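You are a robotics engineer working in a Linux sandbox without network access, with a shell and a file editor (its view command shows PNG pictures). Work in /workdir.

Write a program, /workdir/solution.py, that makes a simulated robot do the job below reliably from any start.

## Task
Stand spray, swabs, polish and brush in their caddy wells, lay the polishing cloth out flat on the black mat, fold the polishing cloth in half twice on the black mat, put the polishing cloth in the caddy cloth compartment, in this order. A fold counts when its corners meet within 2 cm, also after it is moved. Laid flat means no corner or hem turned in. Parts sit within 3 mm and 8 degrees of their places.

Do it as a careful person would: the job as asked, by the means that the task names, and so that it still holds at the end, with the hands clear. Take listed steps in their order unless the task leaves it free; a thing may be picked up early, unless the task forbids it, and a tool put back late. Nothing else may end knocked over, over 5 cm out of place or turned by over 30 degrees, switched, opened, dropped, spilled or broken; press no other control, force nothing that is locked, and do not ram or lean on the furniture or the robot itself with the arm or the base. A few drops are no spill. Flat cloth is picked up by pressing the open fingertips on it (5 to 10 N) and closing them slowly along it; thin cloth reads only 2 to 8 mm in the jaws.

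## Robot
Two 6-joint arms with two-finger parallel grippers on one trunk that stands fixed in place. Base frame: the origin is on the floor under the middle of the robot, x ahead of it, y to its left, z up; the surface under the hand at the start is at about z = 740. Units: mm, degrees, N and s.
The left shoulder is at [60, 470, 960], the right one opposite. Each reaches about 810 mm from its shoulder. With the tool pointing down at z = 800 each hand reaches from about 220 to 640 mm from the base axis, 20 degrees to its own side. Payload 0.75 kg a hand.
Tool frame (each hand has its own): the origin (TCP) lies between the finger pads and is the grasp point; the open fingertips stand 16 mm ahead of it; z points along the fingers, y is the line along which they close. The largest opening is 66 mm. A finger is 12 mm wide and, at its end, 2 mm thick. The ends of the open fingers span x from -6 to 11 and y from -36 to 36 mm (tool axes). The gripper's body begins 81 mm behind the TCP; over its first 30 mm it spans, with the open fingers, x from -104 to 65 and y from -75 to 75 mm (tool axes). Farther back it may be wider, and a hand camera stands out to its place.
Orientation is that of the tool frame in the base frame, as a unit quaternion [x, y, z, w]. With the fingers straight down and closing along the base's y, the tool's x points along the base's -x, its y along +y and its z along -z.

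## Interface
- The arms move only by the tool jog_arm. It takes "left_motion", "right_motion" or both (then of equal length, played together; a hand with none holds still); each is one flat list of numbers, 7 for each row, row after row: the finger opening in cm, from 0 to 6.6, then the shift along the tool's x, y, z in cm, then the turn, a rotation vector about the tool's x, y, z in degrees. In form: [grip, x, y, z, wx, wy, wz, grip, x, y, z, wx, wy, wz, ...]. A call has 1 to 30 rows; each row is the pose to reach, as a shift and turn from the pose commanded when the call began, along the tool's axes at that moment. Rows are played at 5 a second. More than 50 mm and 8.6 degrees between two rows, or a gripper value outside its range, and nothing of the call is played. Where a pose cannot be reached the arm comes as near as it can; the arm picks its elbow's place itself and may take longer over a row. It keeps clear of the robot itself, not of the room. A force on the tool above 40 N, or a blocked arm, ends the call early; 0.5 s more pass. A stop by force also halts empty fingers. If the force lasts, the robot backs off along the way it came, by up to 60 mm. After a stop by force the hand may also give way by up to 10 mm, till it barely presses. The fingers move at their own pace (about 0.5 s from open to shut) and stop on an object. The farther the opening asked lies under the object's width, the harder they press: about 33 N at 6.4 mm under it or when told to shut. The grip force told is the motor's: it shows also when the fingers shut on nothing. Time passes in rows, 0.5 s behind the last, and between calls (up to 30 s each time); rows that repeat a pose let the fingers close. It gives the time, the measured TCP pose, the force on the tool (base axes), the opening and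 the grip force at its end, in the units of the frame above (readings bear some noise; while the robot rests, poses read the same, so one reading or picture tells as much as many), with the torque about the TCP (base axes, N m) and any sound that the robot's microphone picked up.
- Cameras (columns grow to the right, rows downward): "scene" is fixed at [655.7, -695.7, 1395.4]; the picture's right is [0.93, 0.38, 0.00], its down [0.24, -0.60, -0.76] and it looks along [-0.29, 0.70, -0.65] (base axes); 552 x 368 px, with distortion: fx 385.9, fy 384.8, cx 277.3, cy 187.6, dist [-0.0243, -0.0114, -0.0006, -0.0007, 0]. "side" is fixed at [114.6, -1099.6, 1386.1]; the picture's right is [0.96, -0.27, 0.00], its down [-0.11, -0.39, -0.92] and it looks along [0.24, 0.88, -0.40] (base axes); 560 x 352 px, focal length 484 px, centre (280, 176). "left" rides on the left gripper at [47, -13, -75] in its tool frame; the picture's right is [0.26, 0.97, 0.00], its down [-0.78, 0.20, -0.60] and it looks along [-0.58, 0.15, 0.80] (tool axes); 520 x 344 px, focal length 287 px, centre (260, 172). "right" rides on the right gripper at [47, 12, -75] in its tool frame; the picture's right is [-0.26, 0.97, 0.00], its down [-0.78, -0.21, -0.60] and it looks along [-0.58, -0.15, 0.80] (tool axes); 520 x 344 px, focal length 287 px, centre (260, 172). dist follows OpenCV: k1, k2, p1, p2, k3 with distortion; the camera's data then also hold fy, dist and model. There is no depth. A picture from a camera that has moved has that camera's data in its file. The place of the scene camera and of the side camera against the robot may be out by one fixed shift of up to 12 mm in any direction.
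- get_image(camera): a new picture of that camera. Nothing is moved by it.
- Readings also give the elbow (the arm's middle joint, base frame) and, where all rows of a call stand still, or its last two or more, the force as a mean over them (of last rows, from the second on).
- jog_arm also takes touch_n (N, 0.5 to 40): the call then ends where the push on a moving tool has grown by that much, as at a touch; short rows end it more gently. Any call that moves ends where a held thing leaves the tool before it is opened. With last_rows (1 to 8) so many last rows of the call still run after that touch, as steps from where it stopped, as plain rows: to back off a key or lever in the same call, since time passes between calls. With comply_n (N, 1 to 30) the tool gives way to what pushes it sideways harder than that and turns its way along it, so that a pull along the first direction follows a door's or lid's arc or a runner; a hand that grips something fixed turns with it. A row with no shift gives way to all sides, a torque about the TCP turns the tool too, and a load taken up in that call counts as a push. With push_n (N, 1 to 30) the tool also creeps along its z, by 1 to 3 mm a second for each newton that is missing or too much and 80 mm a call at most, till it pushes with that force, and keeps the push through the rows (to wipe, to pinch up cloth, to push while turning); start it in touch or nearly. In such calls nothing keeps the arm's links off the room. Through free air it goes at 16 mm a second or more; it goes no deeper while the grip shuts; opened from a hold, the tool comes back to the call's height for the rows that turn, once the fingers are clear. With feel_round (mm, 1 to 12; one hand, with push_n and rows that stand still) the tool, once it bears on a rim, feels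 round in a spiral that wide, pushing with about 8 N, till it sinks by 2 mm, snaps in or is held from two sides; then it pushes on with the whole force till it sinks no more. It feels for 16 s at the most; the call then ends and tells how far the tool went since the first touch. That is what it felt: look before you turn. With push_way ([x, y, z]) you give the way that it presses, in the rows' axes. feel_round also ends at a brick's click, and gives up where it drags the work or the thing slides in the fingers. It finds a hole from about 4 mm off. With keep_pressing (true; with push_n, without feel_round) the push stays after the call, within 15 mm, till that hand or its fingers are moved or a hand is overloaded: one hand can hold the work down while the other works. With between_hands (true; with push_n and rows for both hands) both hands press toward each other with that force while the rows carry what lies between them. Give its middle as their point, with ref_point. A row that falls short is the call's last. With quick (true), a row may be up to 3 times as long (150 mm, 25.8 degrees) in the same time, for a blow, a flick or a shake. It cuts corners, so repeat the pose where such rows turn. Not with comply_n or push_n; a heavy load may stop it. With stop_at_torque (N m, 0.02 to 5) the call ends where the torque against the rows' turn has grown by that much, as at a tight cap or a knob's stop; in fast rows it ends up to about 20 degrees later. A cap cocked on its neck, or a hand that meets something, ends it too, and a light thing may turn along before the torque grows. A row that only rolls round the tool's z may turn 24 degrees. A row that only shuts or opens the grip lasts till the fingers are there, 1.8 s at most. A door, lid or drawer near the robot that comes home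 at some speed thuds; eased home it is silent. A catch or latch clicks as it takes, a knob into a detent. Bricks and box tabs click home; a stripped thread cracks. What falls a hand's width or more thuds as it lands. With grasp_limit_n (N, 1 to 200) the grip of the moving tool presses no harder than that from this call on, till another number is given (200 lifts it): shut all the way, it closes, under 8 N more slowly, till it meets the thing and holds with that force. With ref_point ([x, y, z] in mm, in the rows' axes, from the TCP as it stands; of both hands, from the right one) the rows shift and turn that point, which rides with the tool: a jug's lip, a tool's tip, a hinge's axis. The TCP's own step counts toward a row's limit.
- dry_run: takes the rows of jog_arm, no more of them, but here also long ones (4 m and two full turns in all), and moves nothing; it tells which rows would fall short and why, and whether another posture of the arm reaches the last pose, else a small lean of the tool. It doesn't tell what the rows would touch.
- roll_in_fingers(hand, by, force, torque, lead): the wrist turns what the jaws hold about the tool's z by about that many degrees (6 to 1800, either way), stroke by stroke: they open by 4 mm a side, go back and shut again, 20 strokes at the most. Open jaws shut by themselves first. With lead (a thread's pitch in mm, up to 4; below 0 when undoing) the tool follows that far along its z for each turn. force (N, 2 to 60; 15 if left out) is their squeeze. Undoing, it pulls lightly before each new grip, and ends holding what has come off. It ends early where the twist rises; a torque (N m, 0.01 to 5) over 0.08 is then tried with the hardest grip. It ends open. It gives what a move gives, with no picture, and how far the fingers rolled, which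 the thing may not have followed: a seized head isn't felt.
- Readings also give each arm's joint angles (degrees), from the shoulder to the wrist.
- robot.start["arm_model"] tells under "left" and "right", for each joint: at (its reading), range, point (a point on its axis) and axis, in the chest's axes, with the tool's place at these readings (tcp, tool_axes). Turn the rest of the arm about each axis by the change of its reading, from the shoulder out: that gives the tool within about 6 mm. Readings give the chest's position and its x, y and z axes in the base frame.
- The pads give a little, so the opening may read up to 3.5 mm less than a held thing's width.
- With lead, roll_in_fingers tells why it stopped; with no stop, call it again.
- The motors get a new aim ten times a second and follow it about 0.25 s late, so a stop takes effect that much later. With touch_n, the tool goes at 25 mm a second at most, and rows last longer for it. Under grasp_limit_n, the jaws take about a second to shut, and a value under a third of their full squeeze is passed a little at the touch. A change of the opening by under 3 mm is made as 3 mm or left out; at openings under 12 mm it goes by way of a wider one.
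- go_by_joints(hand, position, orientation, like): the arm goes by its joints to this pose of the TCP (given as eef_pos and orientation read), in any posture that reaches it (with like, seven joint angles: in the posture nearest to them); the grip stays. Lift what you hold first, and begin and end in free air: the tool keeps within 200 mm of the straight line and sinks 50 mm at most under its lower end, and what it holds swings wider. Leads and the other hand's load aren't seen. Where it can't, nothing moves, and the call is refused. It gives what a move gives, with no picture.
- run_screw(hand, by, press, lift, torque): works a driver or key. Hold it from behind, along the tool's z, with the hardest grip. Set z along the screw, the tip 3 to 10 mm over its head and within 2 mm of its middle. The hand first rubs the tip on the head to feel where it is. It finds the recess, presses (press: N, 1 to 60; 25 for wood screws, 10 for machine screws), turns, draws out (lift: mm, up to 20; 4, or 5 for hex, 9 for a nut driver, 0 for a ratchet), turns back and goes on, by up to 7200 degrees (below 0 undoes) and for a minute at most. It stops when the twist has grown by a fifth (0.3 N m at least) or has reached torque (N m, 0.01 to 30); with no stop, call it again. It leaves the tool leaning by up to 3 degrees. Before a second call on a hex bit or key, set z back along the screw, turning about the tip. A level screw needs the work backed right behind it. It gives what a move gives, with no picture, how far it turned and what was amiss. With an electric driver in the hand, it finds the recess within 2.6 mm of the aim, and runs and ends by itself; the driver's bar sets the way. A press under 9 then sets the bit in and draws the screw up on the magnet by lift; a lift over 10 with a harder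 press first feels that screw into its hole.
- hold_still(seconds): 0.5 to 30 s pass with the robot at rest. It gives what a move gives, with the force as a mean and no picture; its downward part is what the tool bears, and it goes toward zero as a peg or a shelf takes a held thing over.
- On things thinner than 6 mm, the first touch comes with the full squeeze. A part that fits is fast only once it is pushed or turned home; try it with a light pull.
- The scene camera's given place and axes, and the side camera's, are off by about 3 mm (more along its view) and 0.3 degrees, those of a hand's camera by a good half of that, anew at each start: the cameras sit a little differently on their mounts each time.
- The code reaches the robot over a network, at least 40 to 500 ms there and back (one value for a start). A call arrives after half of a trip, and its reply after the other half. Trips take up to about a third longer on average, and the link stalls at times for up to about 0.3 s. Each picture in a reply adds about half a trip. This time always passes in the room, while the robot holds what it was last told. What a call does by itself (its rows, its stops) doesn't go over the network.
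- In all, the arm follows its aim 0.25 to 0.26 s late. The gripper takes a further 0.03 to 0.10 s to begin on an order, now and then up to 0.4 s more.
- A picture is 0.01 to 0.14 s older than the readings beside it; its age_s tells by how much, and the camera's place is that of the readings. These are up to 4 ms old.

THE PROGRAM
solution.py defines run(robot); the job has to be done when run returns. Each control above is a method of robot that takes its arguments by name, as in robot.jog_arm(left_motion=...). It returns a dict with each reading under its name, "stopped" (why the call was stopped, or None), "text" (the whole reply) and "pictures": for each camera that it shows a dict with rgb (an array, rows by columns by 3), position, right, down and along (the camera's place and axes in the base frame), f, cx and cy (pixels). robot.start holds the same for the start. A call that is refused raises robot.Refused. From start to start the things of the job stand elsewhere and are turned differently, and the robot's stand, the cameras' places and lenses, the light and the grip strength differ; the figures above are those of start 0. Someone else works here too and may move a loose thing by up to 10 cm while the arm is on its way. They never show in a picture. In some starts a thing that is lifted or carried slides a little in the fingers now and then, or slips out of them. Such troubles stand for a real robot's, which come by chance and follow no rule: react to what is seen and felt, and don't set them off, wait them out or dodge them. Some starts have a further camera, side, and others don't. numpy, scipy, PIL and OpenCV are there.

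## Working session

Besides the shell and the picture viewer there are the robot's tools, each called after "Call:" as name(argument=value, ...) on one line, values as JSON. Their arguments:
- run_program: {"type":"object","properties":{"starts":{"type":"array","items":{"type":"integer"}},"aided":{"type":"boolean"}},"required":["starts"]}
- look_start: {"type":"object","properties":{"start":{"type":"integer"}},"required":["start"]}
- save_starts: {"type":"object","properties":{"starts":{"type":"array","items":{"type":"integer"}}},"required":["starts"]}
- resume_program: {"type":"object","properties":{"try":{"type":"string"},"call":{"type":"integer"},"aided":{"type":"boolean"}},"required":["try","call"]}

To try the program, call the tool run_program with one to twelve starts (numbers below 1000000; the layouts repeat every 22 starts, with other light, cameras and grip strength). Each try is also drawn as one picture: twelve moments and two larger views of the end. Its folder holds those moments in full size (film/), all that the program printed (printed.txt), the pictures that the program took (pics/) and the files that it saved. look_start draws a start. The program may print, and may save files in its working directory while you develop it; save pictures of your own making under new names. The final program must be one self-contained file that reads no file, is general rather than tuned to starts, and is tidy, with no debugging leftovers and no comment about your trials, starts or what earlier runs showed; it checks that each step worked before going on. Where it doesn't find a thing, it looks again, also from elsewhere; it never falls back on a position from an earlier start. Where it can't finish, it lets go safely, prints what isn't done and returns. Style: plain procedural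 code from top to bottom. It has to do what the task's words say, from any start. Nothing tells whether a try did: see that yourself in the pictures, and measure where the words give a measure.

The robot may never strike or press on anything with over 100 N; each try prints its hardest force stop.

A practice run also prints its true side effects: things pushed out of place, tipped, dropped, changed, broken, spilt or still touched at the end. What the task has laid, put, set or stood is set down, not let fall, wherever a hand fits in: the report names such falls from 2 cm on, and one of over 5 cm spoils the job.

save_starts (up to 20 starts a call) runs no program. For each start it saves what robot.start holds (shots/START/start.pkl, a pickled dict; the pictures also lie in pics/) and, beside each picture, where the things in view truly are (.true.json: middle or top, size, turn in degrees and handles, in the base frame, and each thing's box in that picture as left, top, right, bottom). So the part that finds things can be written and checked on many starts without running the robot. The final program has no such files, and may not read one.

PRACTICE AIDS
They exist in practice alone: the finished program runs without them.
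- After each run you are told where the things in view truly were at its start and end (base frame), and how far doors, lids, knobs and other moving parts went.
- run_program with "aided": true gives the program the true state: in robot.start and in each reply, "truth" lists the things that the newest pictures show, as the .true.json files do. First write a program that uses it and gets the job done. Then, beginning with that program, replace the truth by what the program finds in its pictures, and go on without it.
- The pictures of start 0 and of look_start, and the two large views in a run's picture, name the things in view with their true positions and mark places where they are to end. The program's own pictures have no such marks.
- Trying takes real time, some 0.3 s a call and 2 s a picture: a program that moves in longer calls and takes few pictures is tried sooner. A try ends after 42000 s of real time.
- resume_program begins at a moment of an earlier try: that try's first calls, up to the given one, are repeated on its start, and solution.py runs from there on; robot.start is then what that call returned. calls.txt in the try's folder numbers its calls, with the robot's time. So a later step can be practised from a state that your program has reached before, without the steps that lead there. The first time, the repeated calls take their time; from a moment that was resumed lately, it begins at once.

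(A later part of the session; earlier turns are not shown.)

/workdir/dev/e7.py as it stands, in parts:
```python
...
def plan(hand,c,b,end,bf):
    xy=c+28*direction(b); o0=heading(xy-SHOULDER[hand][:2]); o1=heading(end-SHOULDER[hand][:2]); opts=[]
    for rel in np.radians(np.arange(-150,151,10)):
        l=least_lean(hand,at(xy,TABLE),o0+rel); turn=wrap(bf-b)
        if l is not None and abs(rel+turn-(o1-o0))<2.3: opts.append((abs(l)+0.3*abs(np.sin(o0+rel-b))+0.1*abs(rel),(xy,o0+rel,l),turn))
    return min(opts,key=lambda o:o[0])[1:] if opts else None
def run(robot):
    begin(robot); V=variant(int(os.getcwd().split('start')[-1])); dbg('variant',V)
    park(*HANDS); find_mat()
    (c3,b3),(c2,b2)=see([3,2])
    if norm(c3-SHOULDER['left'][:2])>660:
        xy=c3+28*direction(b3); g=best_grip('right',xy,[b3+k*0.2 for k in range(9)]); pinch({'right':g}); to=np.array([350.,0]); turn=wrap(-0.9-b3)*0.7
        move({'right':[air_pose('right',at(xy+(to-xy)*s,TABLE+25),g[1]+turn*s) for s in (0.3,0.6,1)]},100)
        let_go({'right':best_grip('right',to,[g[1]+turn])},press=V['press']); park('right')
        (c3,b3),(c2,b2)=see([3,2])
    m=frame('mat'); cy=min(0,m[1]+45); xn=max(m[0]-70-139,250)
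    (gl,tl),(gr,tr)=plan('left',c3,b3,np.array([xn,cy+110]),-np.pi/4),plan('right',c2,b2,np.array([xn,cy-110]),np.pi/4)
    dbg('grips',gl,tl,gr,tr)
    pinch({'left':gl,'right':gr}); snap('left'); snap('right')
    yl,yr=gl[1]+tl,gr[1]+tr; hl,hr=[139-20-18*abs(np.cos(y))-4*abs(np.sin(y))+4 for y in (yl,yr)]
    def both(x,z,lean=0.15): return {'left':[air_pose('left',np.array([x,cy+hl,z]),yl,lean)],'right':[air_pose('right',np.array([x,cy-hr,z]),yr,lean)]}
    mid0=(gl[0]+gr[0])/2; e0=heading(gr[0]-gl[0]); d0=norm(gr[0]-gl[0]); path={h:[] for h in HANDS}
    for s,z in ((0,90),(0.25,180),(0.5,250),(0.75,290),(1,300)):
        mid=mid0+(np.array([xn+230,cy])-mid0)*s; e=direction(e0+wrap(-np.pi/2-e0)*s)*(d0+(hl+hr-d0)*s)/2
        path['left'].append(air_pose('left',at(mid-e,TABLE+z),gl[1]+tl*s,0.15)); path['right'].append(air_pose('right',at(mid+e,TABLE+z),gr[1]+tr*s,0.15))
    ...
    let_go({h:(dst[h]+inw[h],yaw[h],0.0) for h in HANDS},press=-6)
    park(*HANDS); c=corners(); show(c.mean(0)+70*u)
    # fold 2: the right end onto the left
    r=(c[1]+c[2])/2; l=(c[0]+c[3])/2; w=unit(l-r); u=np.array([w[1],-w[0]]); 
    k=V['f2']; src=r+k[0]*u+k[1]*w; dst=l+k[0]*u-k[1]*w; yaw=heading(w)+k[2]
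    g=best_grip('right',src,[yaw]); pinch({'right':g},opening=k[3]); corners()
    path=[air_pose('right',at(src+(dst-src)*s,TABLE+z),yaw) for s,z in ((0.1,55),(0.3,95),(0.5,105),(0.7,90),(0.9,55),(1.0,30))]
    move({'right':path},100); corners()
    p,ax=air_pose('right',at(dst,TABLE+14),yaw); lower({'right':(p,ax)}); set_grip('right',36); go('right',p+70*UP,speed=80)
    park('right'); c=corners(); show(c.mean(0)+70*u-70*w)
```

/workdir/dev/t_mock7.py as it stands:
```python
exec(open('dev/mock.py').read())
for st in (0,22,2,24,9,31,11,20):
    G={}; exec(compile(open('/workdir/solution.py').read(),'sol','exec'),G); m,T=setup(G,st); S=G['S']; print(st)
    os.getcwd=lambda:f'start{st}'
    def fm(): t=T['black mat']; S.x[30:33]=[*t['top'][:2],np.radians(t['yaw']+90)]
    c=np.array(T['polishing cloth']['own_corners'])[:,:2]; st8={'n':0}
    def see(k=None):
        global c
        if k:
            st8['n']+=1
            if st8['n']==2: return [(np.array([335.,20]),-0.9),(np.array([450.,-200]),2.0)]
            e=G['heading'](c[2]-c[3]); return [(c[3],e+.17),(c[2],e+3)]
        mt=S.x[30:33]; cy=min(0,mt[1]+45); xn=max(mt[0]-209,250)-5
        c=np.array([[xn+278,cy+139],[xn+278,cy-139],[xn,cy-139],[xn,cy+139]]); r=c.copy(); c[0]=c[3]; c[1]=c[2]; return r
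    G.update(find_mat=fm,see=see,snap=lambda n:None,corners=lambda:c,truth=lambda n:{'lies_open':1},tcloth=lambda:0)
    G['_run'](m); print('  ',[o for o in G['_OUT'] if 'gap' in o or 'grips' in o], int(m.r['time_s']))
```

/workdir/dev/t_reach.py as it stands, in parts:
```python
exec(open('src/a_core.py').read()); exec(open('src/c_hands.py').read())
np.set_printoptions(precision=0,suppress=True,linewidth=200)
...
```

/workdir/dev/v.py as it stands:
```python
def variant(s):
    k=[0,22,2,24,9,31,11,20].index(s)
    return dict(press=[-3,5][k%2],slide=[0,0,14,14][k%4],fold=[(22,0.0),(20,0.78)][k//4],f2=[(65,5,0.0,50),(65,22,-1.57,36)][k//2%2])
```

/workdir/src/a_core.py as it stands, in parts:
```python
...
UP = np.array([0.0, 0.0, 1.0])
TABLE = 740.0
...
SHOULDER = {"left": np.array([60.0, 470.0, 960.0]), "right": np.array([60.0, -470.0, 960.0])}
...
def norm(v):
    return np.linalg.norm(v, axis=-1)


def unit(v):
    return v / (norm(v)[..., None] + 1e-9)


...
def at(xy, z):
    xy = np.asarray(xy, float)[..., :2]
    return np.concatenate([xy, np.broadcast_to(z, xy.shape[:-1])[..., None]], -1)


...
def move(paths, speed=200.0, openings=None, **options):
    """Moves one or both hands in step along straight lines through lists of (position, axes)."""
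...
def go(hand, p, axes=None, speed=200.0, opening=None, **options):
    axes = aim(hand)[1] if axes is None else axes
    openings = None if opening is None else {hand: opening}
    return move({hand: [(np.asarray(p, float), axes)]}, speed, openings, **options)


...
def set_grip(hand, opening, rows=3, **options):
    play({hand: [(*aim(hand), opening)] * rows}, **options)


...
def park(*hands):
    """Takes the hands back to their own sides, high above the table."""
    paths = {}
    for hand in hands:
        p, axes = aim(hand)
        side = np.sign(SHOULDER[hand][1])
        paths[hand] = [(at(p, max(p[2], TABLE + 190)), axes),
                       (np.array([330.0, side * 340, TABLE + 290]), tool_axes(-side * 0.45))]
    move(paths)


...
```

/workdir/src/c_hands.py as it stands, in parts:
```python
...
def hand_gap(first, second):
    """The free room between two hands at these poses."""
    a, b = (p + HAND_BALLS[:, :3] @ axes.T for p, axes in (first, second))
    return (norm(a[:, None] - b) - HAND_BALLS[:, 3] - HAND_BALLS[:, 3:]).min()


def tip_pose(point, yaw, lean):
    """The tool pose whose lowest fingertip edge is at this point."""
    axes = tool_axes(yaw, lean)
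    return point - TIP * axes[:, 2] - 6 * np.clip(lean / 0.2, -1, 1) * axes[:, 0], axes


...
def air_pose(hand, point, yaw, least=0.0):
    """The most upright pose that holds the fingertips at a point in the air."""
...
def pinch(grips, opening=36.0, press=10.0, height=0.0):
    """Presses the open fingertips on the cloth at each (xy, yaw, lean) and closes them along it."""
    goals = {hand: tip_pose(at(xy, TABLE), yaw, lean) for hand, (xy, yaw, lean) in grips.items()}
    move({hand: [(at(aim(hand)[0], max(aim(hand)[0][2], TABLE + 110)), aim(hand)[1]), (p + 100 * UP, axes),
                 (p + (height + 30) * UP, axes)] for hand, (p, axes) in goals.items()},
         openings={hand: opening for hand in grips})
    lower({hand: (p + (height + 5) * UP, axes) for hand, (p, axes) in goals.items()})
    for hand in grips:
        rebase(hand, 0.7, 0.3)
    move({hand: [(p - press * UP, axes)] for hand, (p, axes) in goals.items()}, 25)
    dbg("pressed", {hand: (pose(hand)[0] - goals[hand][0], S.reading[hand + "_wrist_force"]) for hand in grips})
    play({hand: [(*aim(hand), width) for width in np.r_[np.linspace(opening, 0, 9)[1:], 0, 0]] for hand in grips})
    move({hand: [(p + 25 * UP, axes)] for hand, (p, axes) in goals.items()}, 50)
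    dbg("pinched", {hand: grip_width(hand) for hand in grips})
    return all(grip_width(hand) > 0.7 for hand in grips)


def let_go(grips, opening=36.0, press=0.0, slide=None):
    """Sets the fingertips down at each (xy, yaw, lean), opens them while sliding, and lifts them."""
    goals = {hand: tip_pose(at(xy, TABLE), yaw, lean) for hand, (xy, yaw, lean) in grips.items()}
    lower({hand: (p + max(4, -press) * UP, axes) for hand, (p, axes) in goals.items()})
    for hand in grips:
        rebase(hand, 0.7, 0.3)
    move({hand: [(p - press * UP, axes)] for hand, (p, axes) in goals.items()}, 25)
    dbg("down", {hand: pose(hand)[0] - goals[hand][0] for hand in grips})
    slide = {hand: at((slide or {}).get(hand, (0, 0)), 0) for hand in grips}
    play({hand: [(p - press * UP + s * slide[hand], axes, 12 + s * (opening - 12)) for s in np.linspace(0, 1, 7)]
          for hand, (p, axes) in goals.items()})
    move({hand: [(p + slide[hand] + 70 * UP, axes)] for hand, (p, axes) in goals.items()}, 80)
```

```bash
cd /workdir && python3 - <<'E'
s=open('dev/e7.py').read()
s=s.replace("    return min(opts,key=lambda o:o[0])[1:] if opts else None\n","""    return opts
def plan2(A,B,el,er):
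    best=None
    for a in A:
        for b in B:
            g=min(hand_gap(tip_pose(at(a[1][0],TABLE),*a[1][1:]),tip_pose(at(b[1][0],TABLE),*b[1][1:])),hand_gap(tip_pose(at(el,TABLE),a[1][1]+a[2],0),tip_pose(at(er,TABLE),b[1][1]+b[2],0)))
            c=a[0]+b[0]+0.05*max(30-g,0)
            if best is None or c<best[0]: best=(c,a[1:],b[1:])
    return best[1:]
""")
s=s.replace("(gl,tl),(gr,tr)=plan('left',c3,b3,np.array([xn,cy+110]),-np.pi/4),plan('right',c2,b2,np.array([xn,cy-110]),np.pi/4)","el,er=np.array([xn,cy+105]),np.array([xn,cy-105]); (gl,tl),(gr,tr)=plan2(plan('left',c3,b3,el,-np.pi/4),plan('right',c2,b2,er,np.pi/4),el,er)")
s=s.replace("set_grip('right',36); go('right',p+70*UP,speed=80)","set_grip('right',36); go('right',*air_pose('right',at(dst,TABLE+80),yaw),speed=80)")
open('dev/e7.py','w').write(s)
s=open('src/c_hands.py').read()
s=s.replace("(p + 100 * UP, axes),\n                 (p + (height + 30) * UP, axes)]","air_pose(hand, at(grips[hand][0], TABLE + 100), grips[hand][1]),\n                 (p + (height + 30) * UP, axes)]")
s=s.replace("move({hand: [(p + slide[hand] + 70 * UP, axes)] for","move({hand: [(p + slide[hand] + 55 * UP, axes)] for")
open('src/c_hands.py','w').write(s)
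s=open('src/a_core.py').read()
s=s.replace('''        paths[hand] = [(at(p, max(p[2], TABLE + 190)), axes),''','''        inward = at(unit(SHOULDER[hand][:2] - p[:2]), 0) * 25 * (norm(SHOULDER[hand][:2] - p[:2]) > 500)
        paths[hand] = [(at(p + inward, max(p[2], TABLE + 160)), axes),''')
open('src/a_core.py','w').write(s)
E
dev/build.sh src/a_core.py src/c_see.py src/c_hands.py dev/v.py dev/e7.py; python3 dev/t_mock7.py 2>&1 | sed 's/np.float64//g;s/array//g' | sed -E 's/([0-9]\.[0-9]{2})[0-9]+/\1/g' | cut -c1-200 | tail -40
```

```text
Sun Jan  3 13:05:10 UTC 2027
0
   ['[0 t2] grips (([458.1, -47.3]), (-0.74), (0.34)) -0.33 (([ 600.9, -151.6]), (0.35), (0.27)) -1.59', '[0 t14] gap [36, 52, 79, 105, 106]'] 90
22
   ['[0 t2] grips (([458.1, -47.3]), (-0.74), (0.34)) -0.33 (([ 600.9, -151.6]), (0.35), (0.27)) -1.59', '[0 t14] gap [36, 52, 79, 105, 106]'] 90
2
   ['[0 t25] grips (([352.4,  -1.9]), (-0.66), (0.0)) 0.11 (([ 438.3, -174.5]), (0.83), (0.0)) -1.21', '[0 t36] gap [49, 65, 86, 109, 132]'] 110
24
   ['[0 t26] grips (([352.4,  -1.9]), (-0.66), (0.0)) 0.11 (([ 438.3, -174.5]), (0.83), (0.0)) -1.21', '[0 t37] gap [49, 65, 86, 109, 132]'] 110
9
   ['[0 t25] grips (([352.4,  -1.9]), (-0.66), (0.0)) 0.11 (([ 438.3, -174.5]), (0.83), (0.0)) -1.21', '[0 t36] gap [49, 65, 77, 100, 118]'] 111
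31
   ['[0 t26] grips (([352.4,  -1.9]), (-0.66), (0.0)) 0.11 (([ 438.3, -174.5]), (0.83), (0.0)) -1.21', '[0 t37] gap [49, 65, 77, 100, 118]'] 111
11
   ['[0 t26] grips (([352.4,  -1.9]), (-0.66), (0.0)) 0.11 (([ 438.3, -174.5]), (0.83), (0.0)) -1.21', '[0 t37] gap [49, 65, 74, 98, 115]'] 111
20
   ['[0 t26] grips (([352.4,  -1.9]), (-0.66), (0.0)) 0.11 (([ 438.3, -174.5]), (0.83), (0.0)) -1.21', '[0 t37] gap [49, 65, 80, 103, 124]'] 111
```

Call:
run_program(starts=[0,22,2,24,9,31,11,20], aided=true)

```text
start 0: the program ran to its end; ended at 189 s after 108 calls; force stops 1, the hardest at 64 N; side effects: none; picture: runs/012_start0/film.png
truly, at the start (base frame, mm): spray bottle middle [293.0, 143.0, 791.0], turned 93.0 degrees; swab tube middle [340.0, 249.0, 781.0], turned -36.0 degrees; polish bottle middle [308.0, 427.0, 777.0], turned 44.0 degrees; lens brush middle [363.0, 410.0, 780.0], turned -122.0 degrees; polishing cloth middle [544.0, -66.0, 756.0], its own corners [[564.0, 45.0, 741.0], [556.0, -48.0, 741.0], [621.0, -171.0, 745.0], [433.0, -35.0, 741.0]], 31% lying open; black mat top [479.0, -76.0, 740.0], turned -93.0 degrees; caddy cloth compartment top [495.0, 229.0, 744.0], turned -93.0 degrees; disc care caddy middle [497.0, 269.0, 753.0], turned -93.0 degrees
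truly, at the end (base frame, mm): spray bottle middle [341.0, 214.0, 756.0], turned 143.0 degrees; swab tube middle [341.0, 296.0, 753.0], turned -4.0 degrees; polish bottle middle [308.0, 427.0, 777.0], turned 44.0 degrees; lens brush middle [363.0, 410.0, 780.0], turned -122.0 degrees; polishing cloth middle [327.0, -48.0, 745.0], its own corners [[358.0, 50.0, 766.0], [351.0, -184.0, 743.0], [322.0, -204.0, 744.0], [266.0, 82.0, 745.0]], 35% lying open; black mat top [479.0, -76.0, 740.0], turned -93.0 degrees; caddy cloth compartment top [495.0, 229.0, 744.0], turned -93.0 degrees; disc care caddy middle [497.0, 269.0, 753.0], turned -93.0 degrees

start 22: the program ran to its end; ended at 196 s after 130 calls; force stops 0; side effects: none; picture: runs/012_start22/film.png
truly, at the start (base frame, mm): spray bottle middle [293.0, 143.0, 791.0], turned 93.0 degrees; swab tube middle [340.0, 249.0, 781.0], turned -36.0 degrees; polish bottle middle [308.0, 427.0, 777.0], turned 44.0 degrees; lens brush middle [363.0, 410.0, 780.0], turned -122.0 degrees; polishing cloth middle [544.0, -66.0, 756.0], its own corners [[564.0, 45.0, 741.0], [556.0, -48.0, 741.0], [621.0, -171.0, 745.0], [433.0, -35.0, 741.0]], 31% lying open; black mat top [479.0, -76.0, 740.0], turned -93.0 degrees; caddy cloth compartment top [495.0, 229.0, 744.0], turned -93.0 degrees; disc care caddy middle [497.0, 269.0, 753.0], turned -93.0 degrees
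truly, at the end (base frame, mm): spray bottle middle [296.0, 143.0, 791.0], turned 93.0 degrees; swab tube middle [340.0, 249.0, 781.0], turned -36.0 degrees; polish bottle middle [308.0, 427.0, 777.0], turned 44.0 degrees; lens brush middle [363.0, 410.0, 780.0], turned -122.0 degrees; polishing cloth middle [340.0, -43.0, 746.0], its own corners [[495.0, -31.0, 741.0], [294.0, -158.0, 748.0], [249.0, -171.0, 741.0], [279.0, 111.0, 746.0]], 53% lying open; black mat top [479.0, -76.0, 740.0], turned -93.0 degrees; caddy cloth compartment top [495.0, 229.0, 744.0], turned -93.0 degrees; disc care caddy middle [497.0, 269.0, 753.0], turned -93.0 degrees

start 2: the program ran to its end; ended at 141 s after 92 calls; force stops 0; side effects: none; picture: runs/012_start2/film.png
truly, at the start (base frame, mm): spray bottle middle [320.0, 141.0, 791.0], turned 13.0 degrees; swab tube middle [345.0, 429.0, 781.0], turned -164.0 degrees; polish bottle middle [362.0, 231.0, 777.0], turned -114.0 degrees; lens brush middle [348.0, 370.0, 780.0], turned -121.0 degrees; polishing cloth middle [557.0, -151.0, 754.0], its own corners [[552.0, -34.0, 741.0], [571.0, -123.0, 742.0], [655.0, -274.0, 741.0], [438.0, -162.0, 741.0]], 34% lying open; black mat top [496.0, -123.0, 740.0], turned -96.0 degrees; caddy cloth compartment top [527.0, 181.0, 744.0], turned -96.0 degrees; disc care caddy middle [531.0, 220.0, 753.0], turned -96.0 degrees
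truly, at the end (base frame, mm): spray bottle middle [320.0, 141.0, 791.0], turned 13.0 degrees; swab tube middle [345.0, 429.0, 781.0], turned -164.0 degrees; polish bottle middle [362.0, 231.0, 777.0], turned -114.0 degrees; lens brush middle [348.0, 370.0, 780.0], turned -121.0 degrees; polishing cloth middle [484.0, -180.0, 751.0], its own corners [[495.0, -54.0, 741.0], [559.0, -252.0, 752.0], [284.0, -211.0, 747.0], [523.0, -195.0, 741.0]], 37% lying open; black mat top [496.0, -123.0, 740.0], turned -96.0 degrees; caddy cloth compartment top [527.0, 181.0, 744.0], turned -96.0 degrees; disc care caddy middle [531.0, 220.0, 753.0], turned -96.0 degrees

start 24: the program ran to its end; ended at 238 s after 135 calls; force stops 0; side effects: none; picture: runs/012_start24/film.png
truly, at the start (base frame, mm): spray bottle middle [320.0, 141.0, 791.0], turned 13.0 degrees; swab tube middle [345.0, 429.0, 781.0], turned -164.0 degrees; polish bottle middle [362.0, 231.0, 777.0], turned -114.0 degrees; lens brush middle [348.0, 370.0, 780.0], turned -121.0 degrees; polishing cloth middle [557.0, -151.0, 754.0], its own corners [[552.0, -34.0, 741.0], [571.0, -123.0, 742.0], [655.0, -274.0, 741.0], [438.0, -162.0, 741.0]], 34% lying open; black mat top [496.0, -124.0, 740.0], turned -96.0 degrees; caddy cloth compartment top [527.0, 180.0, 744.0], turned -96.0 degrees; disc care caddy middle [531.0, 220.0, 753.0], turned -96.0 degrees
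truly, at the end (base frame, mm): spray bottle middle [320.0, 141.0, 791.0], turned 13.0 degrees; swab tube middle [345.0, 429.0, 781.0], turned -164.0 degrees; polish bottle middle [362.0, 231.0, 777.0], turned -114.0 degrees; lens brush middle [348.0, 370.0, 780.0], turned -121.0 degrees; polishing cloth middle [318.0, -23.0, 750.0], its own corners [[305.0, 25.0, 743.0], [312.0, 39.0, 765.0], [358.0, -107.0, 754.0], [264.0, 46.0, 745.0]], 21% lying open; black mat top [496.0, -124.0, 740.0], turned -96.0 degrees; caddy cloth compartment top [527.0, 180.0, 744.0], turned -96.0 degrees; disc care caddy middle [531.0, 220.0, 753.0], turned -96.0 degrees

start 9: the program ran to its end; ended at 164 s after 92 calls; force stops 0; side effects: none; picture: runs/012_start9/film.png
truly, at the start (base frame, mm): spray bottle middle [327.0, 120.0, 791.0], turned 142.0 degrees; swab tube middle [288.0, 260.0, 781.0], turned 54.0 degrees; polish bottle middle [360.0, 430.0, 777.0], turned 46.0 degrees; lens brush middle [336.0, 306.0, 780.0], turned -128.0 degrees; polishing cloth middle [576.0, -143.0, 752.0], its own corners [[578.0, -27.0, 741.0], [567.0, -126.0, 741.0], [633.0, -312.0, 741.0], [455.0, -129.0, 741.0]], 40% lying open; black mat top [474.0, -100.0, 740.0], turned -93.0 degrees; caddy cloth compartment top [488.0, 205.0, 744.0], turned -93.0 degrees; disc care caddy middle [490.0, 244.0, 753.0], turned -93.0 degrees
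truly, at the end (base frame, mm): spray bottle middle [327.0, 120.0, 791.0], turned 142.0 degrees; swab tube middle [288.0, 260.0, 781.0], turned 54.0 degrees; polish bottle middle [360.0, 430.0, 777.0], turned 46.0 degrees; lens brush middle [336.0, 306.0, 780.0], turned -128.0 degrees; polishing cloth middle [449.0, -142.0, 749.0], its own corners [[486.0, -56.0, 741.0], [540.0, -223.0, 743.0], [259.0, -179.0, 749.0], [533.0, -203.0, 741.0]], 35% lying open; black mat top [474.0, -100.0, 740.0], turned -93.0 degrees; caddy cloth compartment top [488.0, 205.0, 744.0], turned -93.0 degrees; disc care caddy middle [490.0, 244.0, 753.0], turned -93.0 degrees

start 31: the program ran to its end; ended at 260 s after 154 calls; force stops 0; side effects: none; picture: runs/012_start31/film.png
truly, at the start (base frame, mm): spray bottle middle [327.0, 120.0, 791.0], turned 142.0 degrees; swab tube middle [288.0, 261.0, 781.0], turned 54.0 degrees; polish bottle middle [360.0, 430.0, 777.0], turned 46.0 degrees; lens brush middle [336.0, 306.0, 780.0], turned -128.0 degrees; polishing cloth middle [576.0, -143.0, 752.0], its own corners [[578.0, -27.0, 741.0], [567.0, -126.0, 741.0], [633.0, -312.0, 741.0], [455.0, -129.0, 741.0]], 40% lying open; black mat top [474.0, -100.0, 740.0], turned -93.0 degrees; caddy cloth compartment top [488.0, 205.0, 744.0], turned -93.0 degrees; disc care caddy middle [490.0, 245.0, 753.0], turned -93.0 degrees
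truly, at the end (base frame, mm): spray bottle middle [327.0, 120.0, 791.0], turned 141.0 degrees; swab tube middle [288.0, 261.0, 781.0], turned 54.0 degrees; polish bottle middle [360.0, 430.0, 777.0], turned 46.0 degrees; lens brush middle [336.0, 306.0, 780.0], turned -128.0 degrees; polishing cloth middle [375.0, -8.0, 751.0], its own corners [[490.0, 24.0, 741.0], [354.0, -1.0, 743.0], [374.0, -23.0, 775.0], [256.0, 59.0, 748.0]], 30% lying open; black mat top [474.0, -100.0, 740.0], turned -93.0 degrees; caddy cloth compartment top [481.0, 217.0, 744.0], turned -94.0 degrees; disc care caddy middle [484.0, 256.0, 753.0], turned -94.0 degrees

start 11: the program ran to its end; ended at 80 s after 55 calls; force stops 0; side effects: none; picture: runs/012_start11/film.png
truly, at the start (base frame, mm): spray bottle middle [332.0, 174.0, 791.0], turned 32.0 degrees; swab tube middle [333.0, 430.0, 781.0], turned -113.0 degrees; polish bottle middle [333.0, 301.0, 777.0], turned -166.0 degrees; lens brush middle [298.0, 376.0, 780.0], turned -84.0 degrees; polishing cloth middle [520.0, -192.0, 753.0], its own corners [[526.0, -79.0, 741.0], [533.0, -176.0, 741.0], [573.0, -352.0, 741.0], [392.0, -190.0, 741.0]], 37% lying open; black mat top [471.0, -85.0, 740.0], turned -93.0 degrees; caddy cloth compartment top [489.0, 220.0, 744.0], turned -93.0 degrees; disc care caddy middle [492.0, 260.0, 753.0], turned -93.0 degrees
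truly, at the end (base frame, mm): spray bottle middle [332.0, 174.0, 791.0], turned 32.0 degrees; swab tube middle [333.0, 430.0, 781.0], turned -113.0 degrees; polish bottle middle [333.0, 301.0, 777.0], turned -166.0 degrees; lens brush middle [298.0, 376.0, 780.0], turned -84.0 degrees; polishing cloth middle [520.0, -191.0, 753.0], its own corners [[526.0, -79.0, 741.0], [533.0, -176.0, 741.0], [573.0, -352.0, 741.0], [392.0, -184.0, 743.0]], 38% lying open; black mat top [471.0, -85.0, 740.0], turned -93.0 degrees; caddy cloth compartment top [489.0, 220.0, 744.0], turned -93.0 degrees; disc care caddy middle [492.0, 260.0, 753.0], turned -93.0 degrees
 ~~~~^^^^
TypeError: 'NoneType' object is not subscriptable

start 20: the program ran to its end; ended at 137 s after 91 calls; force stops 0; side effects: none; picture: runs/012_start20/film.png
truly, at the start (base frame, mm): spray bottle middle [323.0, 125.0, 791.0], turned -116.0 degrees; swab tube middle [433.0, 429.0, 781.0], turned 98.0 degrees; polish bottle middle [324.0, 452.0, 777.0], turned -38.0 degrees; lens brush middle [312.0, 247.0, 780.0], turned -62.0 degrees; polishing cloth middle [507.0, -162.0, 754.0], its own corners [[504.0, -54.0, 741.0], [521.0, -135.0, 741.0], [581.0, -305.0, 741.0], [434.0, -156.0, 741.0]], 34% lying open; black mat top [488.0, -94.0, 740.0], turned -92.0 degrees; caddy cloth compartment top [501.0, 211.0, 744.0], turned -92.0 degrees; disc care caddy middle [502.0, 250.0, 753.0], turned -92.0 degrees
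truly, at the end (base frame, mm): spray bottle middle [323.0, 125.0, 791.0], turned -116.0 degrees; swab tube middle [433.0, 429.0, 781.0], turned 98.0 degrees; polish bottle middle [324.0, 452.0, 777.0], turned -38.0 degrees; lens brush middle [312.0, 247.0, 780.0], turned -62.0 degrees; polishing cloth middle [372.0, 9.0, 745.0], its own corners [[490.0, 92.0, 749.0], [546.0, -67.0, 742.0], [275.0, -170.0, 742.0], [277.0, 91.0, 741.0]], 75% lying open; black mat top [488.0, -94.0, 740.0], turned -92.0 degrees; caddy cloth compartment top [501.0, 211.0, 744.0], turned -92.0 degrees; disc care caddy middle [502.0, 250.0, 753.0], turned -92.0 degrees
```

```bash
cd /workdir && ls runs | tail -30 && wc -l src/*.py dev/*.py
```

```text
009_start34
009_start38
009_start4
009_start7
010_start10
010_start11
010_start13
010_start14
010_start15
010_start38
010_start4
010_start6
010_start7
010_start8
011_start0
011_start11
011_start2
011_start20
011_start22
011_start24
011_start31
011_start9
012_start0
012_start11
012_start2
012_start20
012_start22
012_start24
012_start31
012_start9
   584 src/a_core.py
   353 src/b_bottles.py
    76 src/c_hands.py
    87 src/c_see.py
   574 dev/bak_a1.py
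   356 dev/bak_b1.py
    30 dev/cal1.py
    44 dev/cal2.py
    16 dev/e1.py
    14 dev/e2.py
    26 dev/e3.py
    21 dev/e4.py
    17 dev/e5.py
     8 dev/e6.py
    80 dev/e7.py
    72 dev/exp_base.py
     4 dev/keys.py
    28 dev/kin.py
    28 dev/mock.py
    12 dev/mont.py
    34 dev/replay.py
    19 dev/t_bot.py
    19 dev/t_col.py
    26 dev/t_col2.py
    23 dev/t_held.py
    10 dev/t_jump.py
    16 dev/t_mock7.py
    15 dev/t_prof.py
    11 dev/t_reach.py
    13 dev/t_search.py
    12 dev/t_wb.py
    39 dev/tail.py
     3 dev/v.py
    88 dev/vis0.py
  2758 total
```

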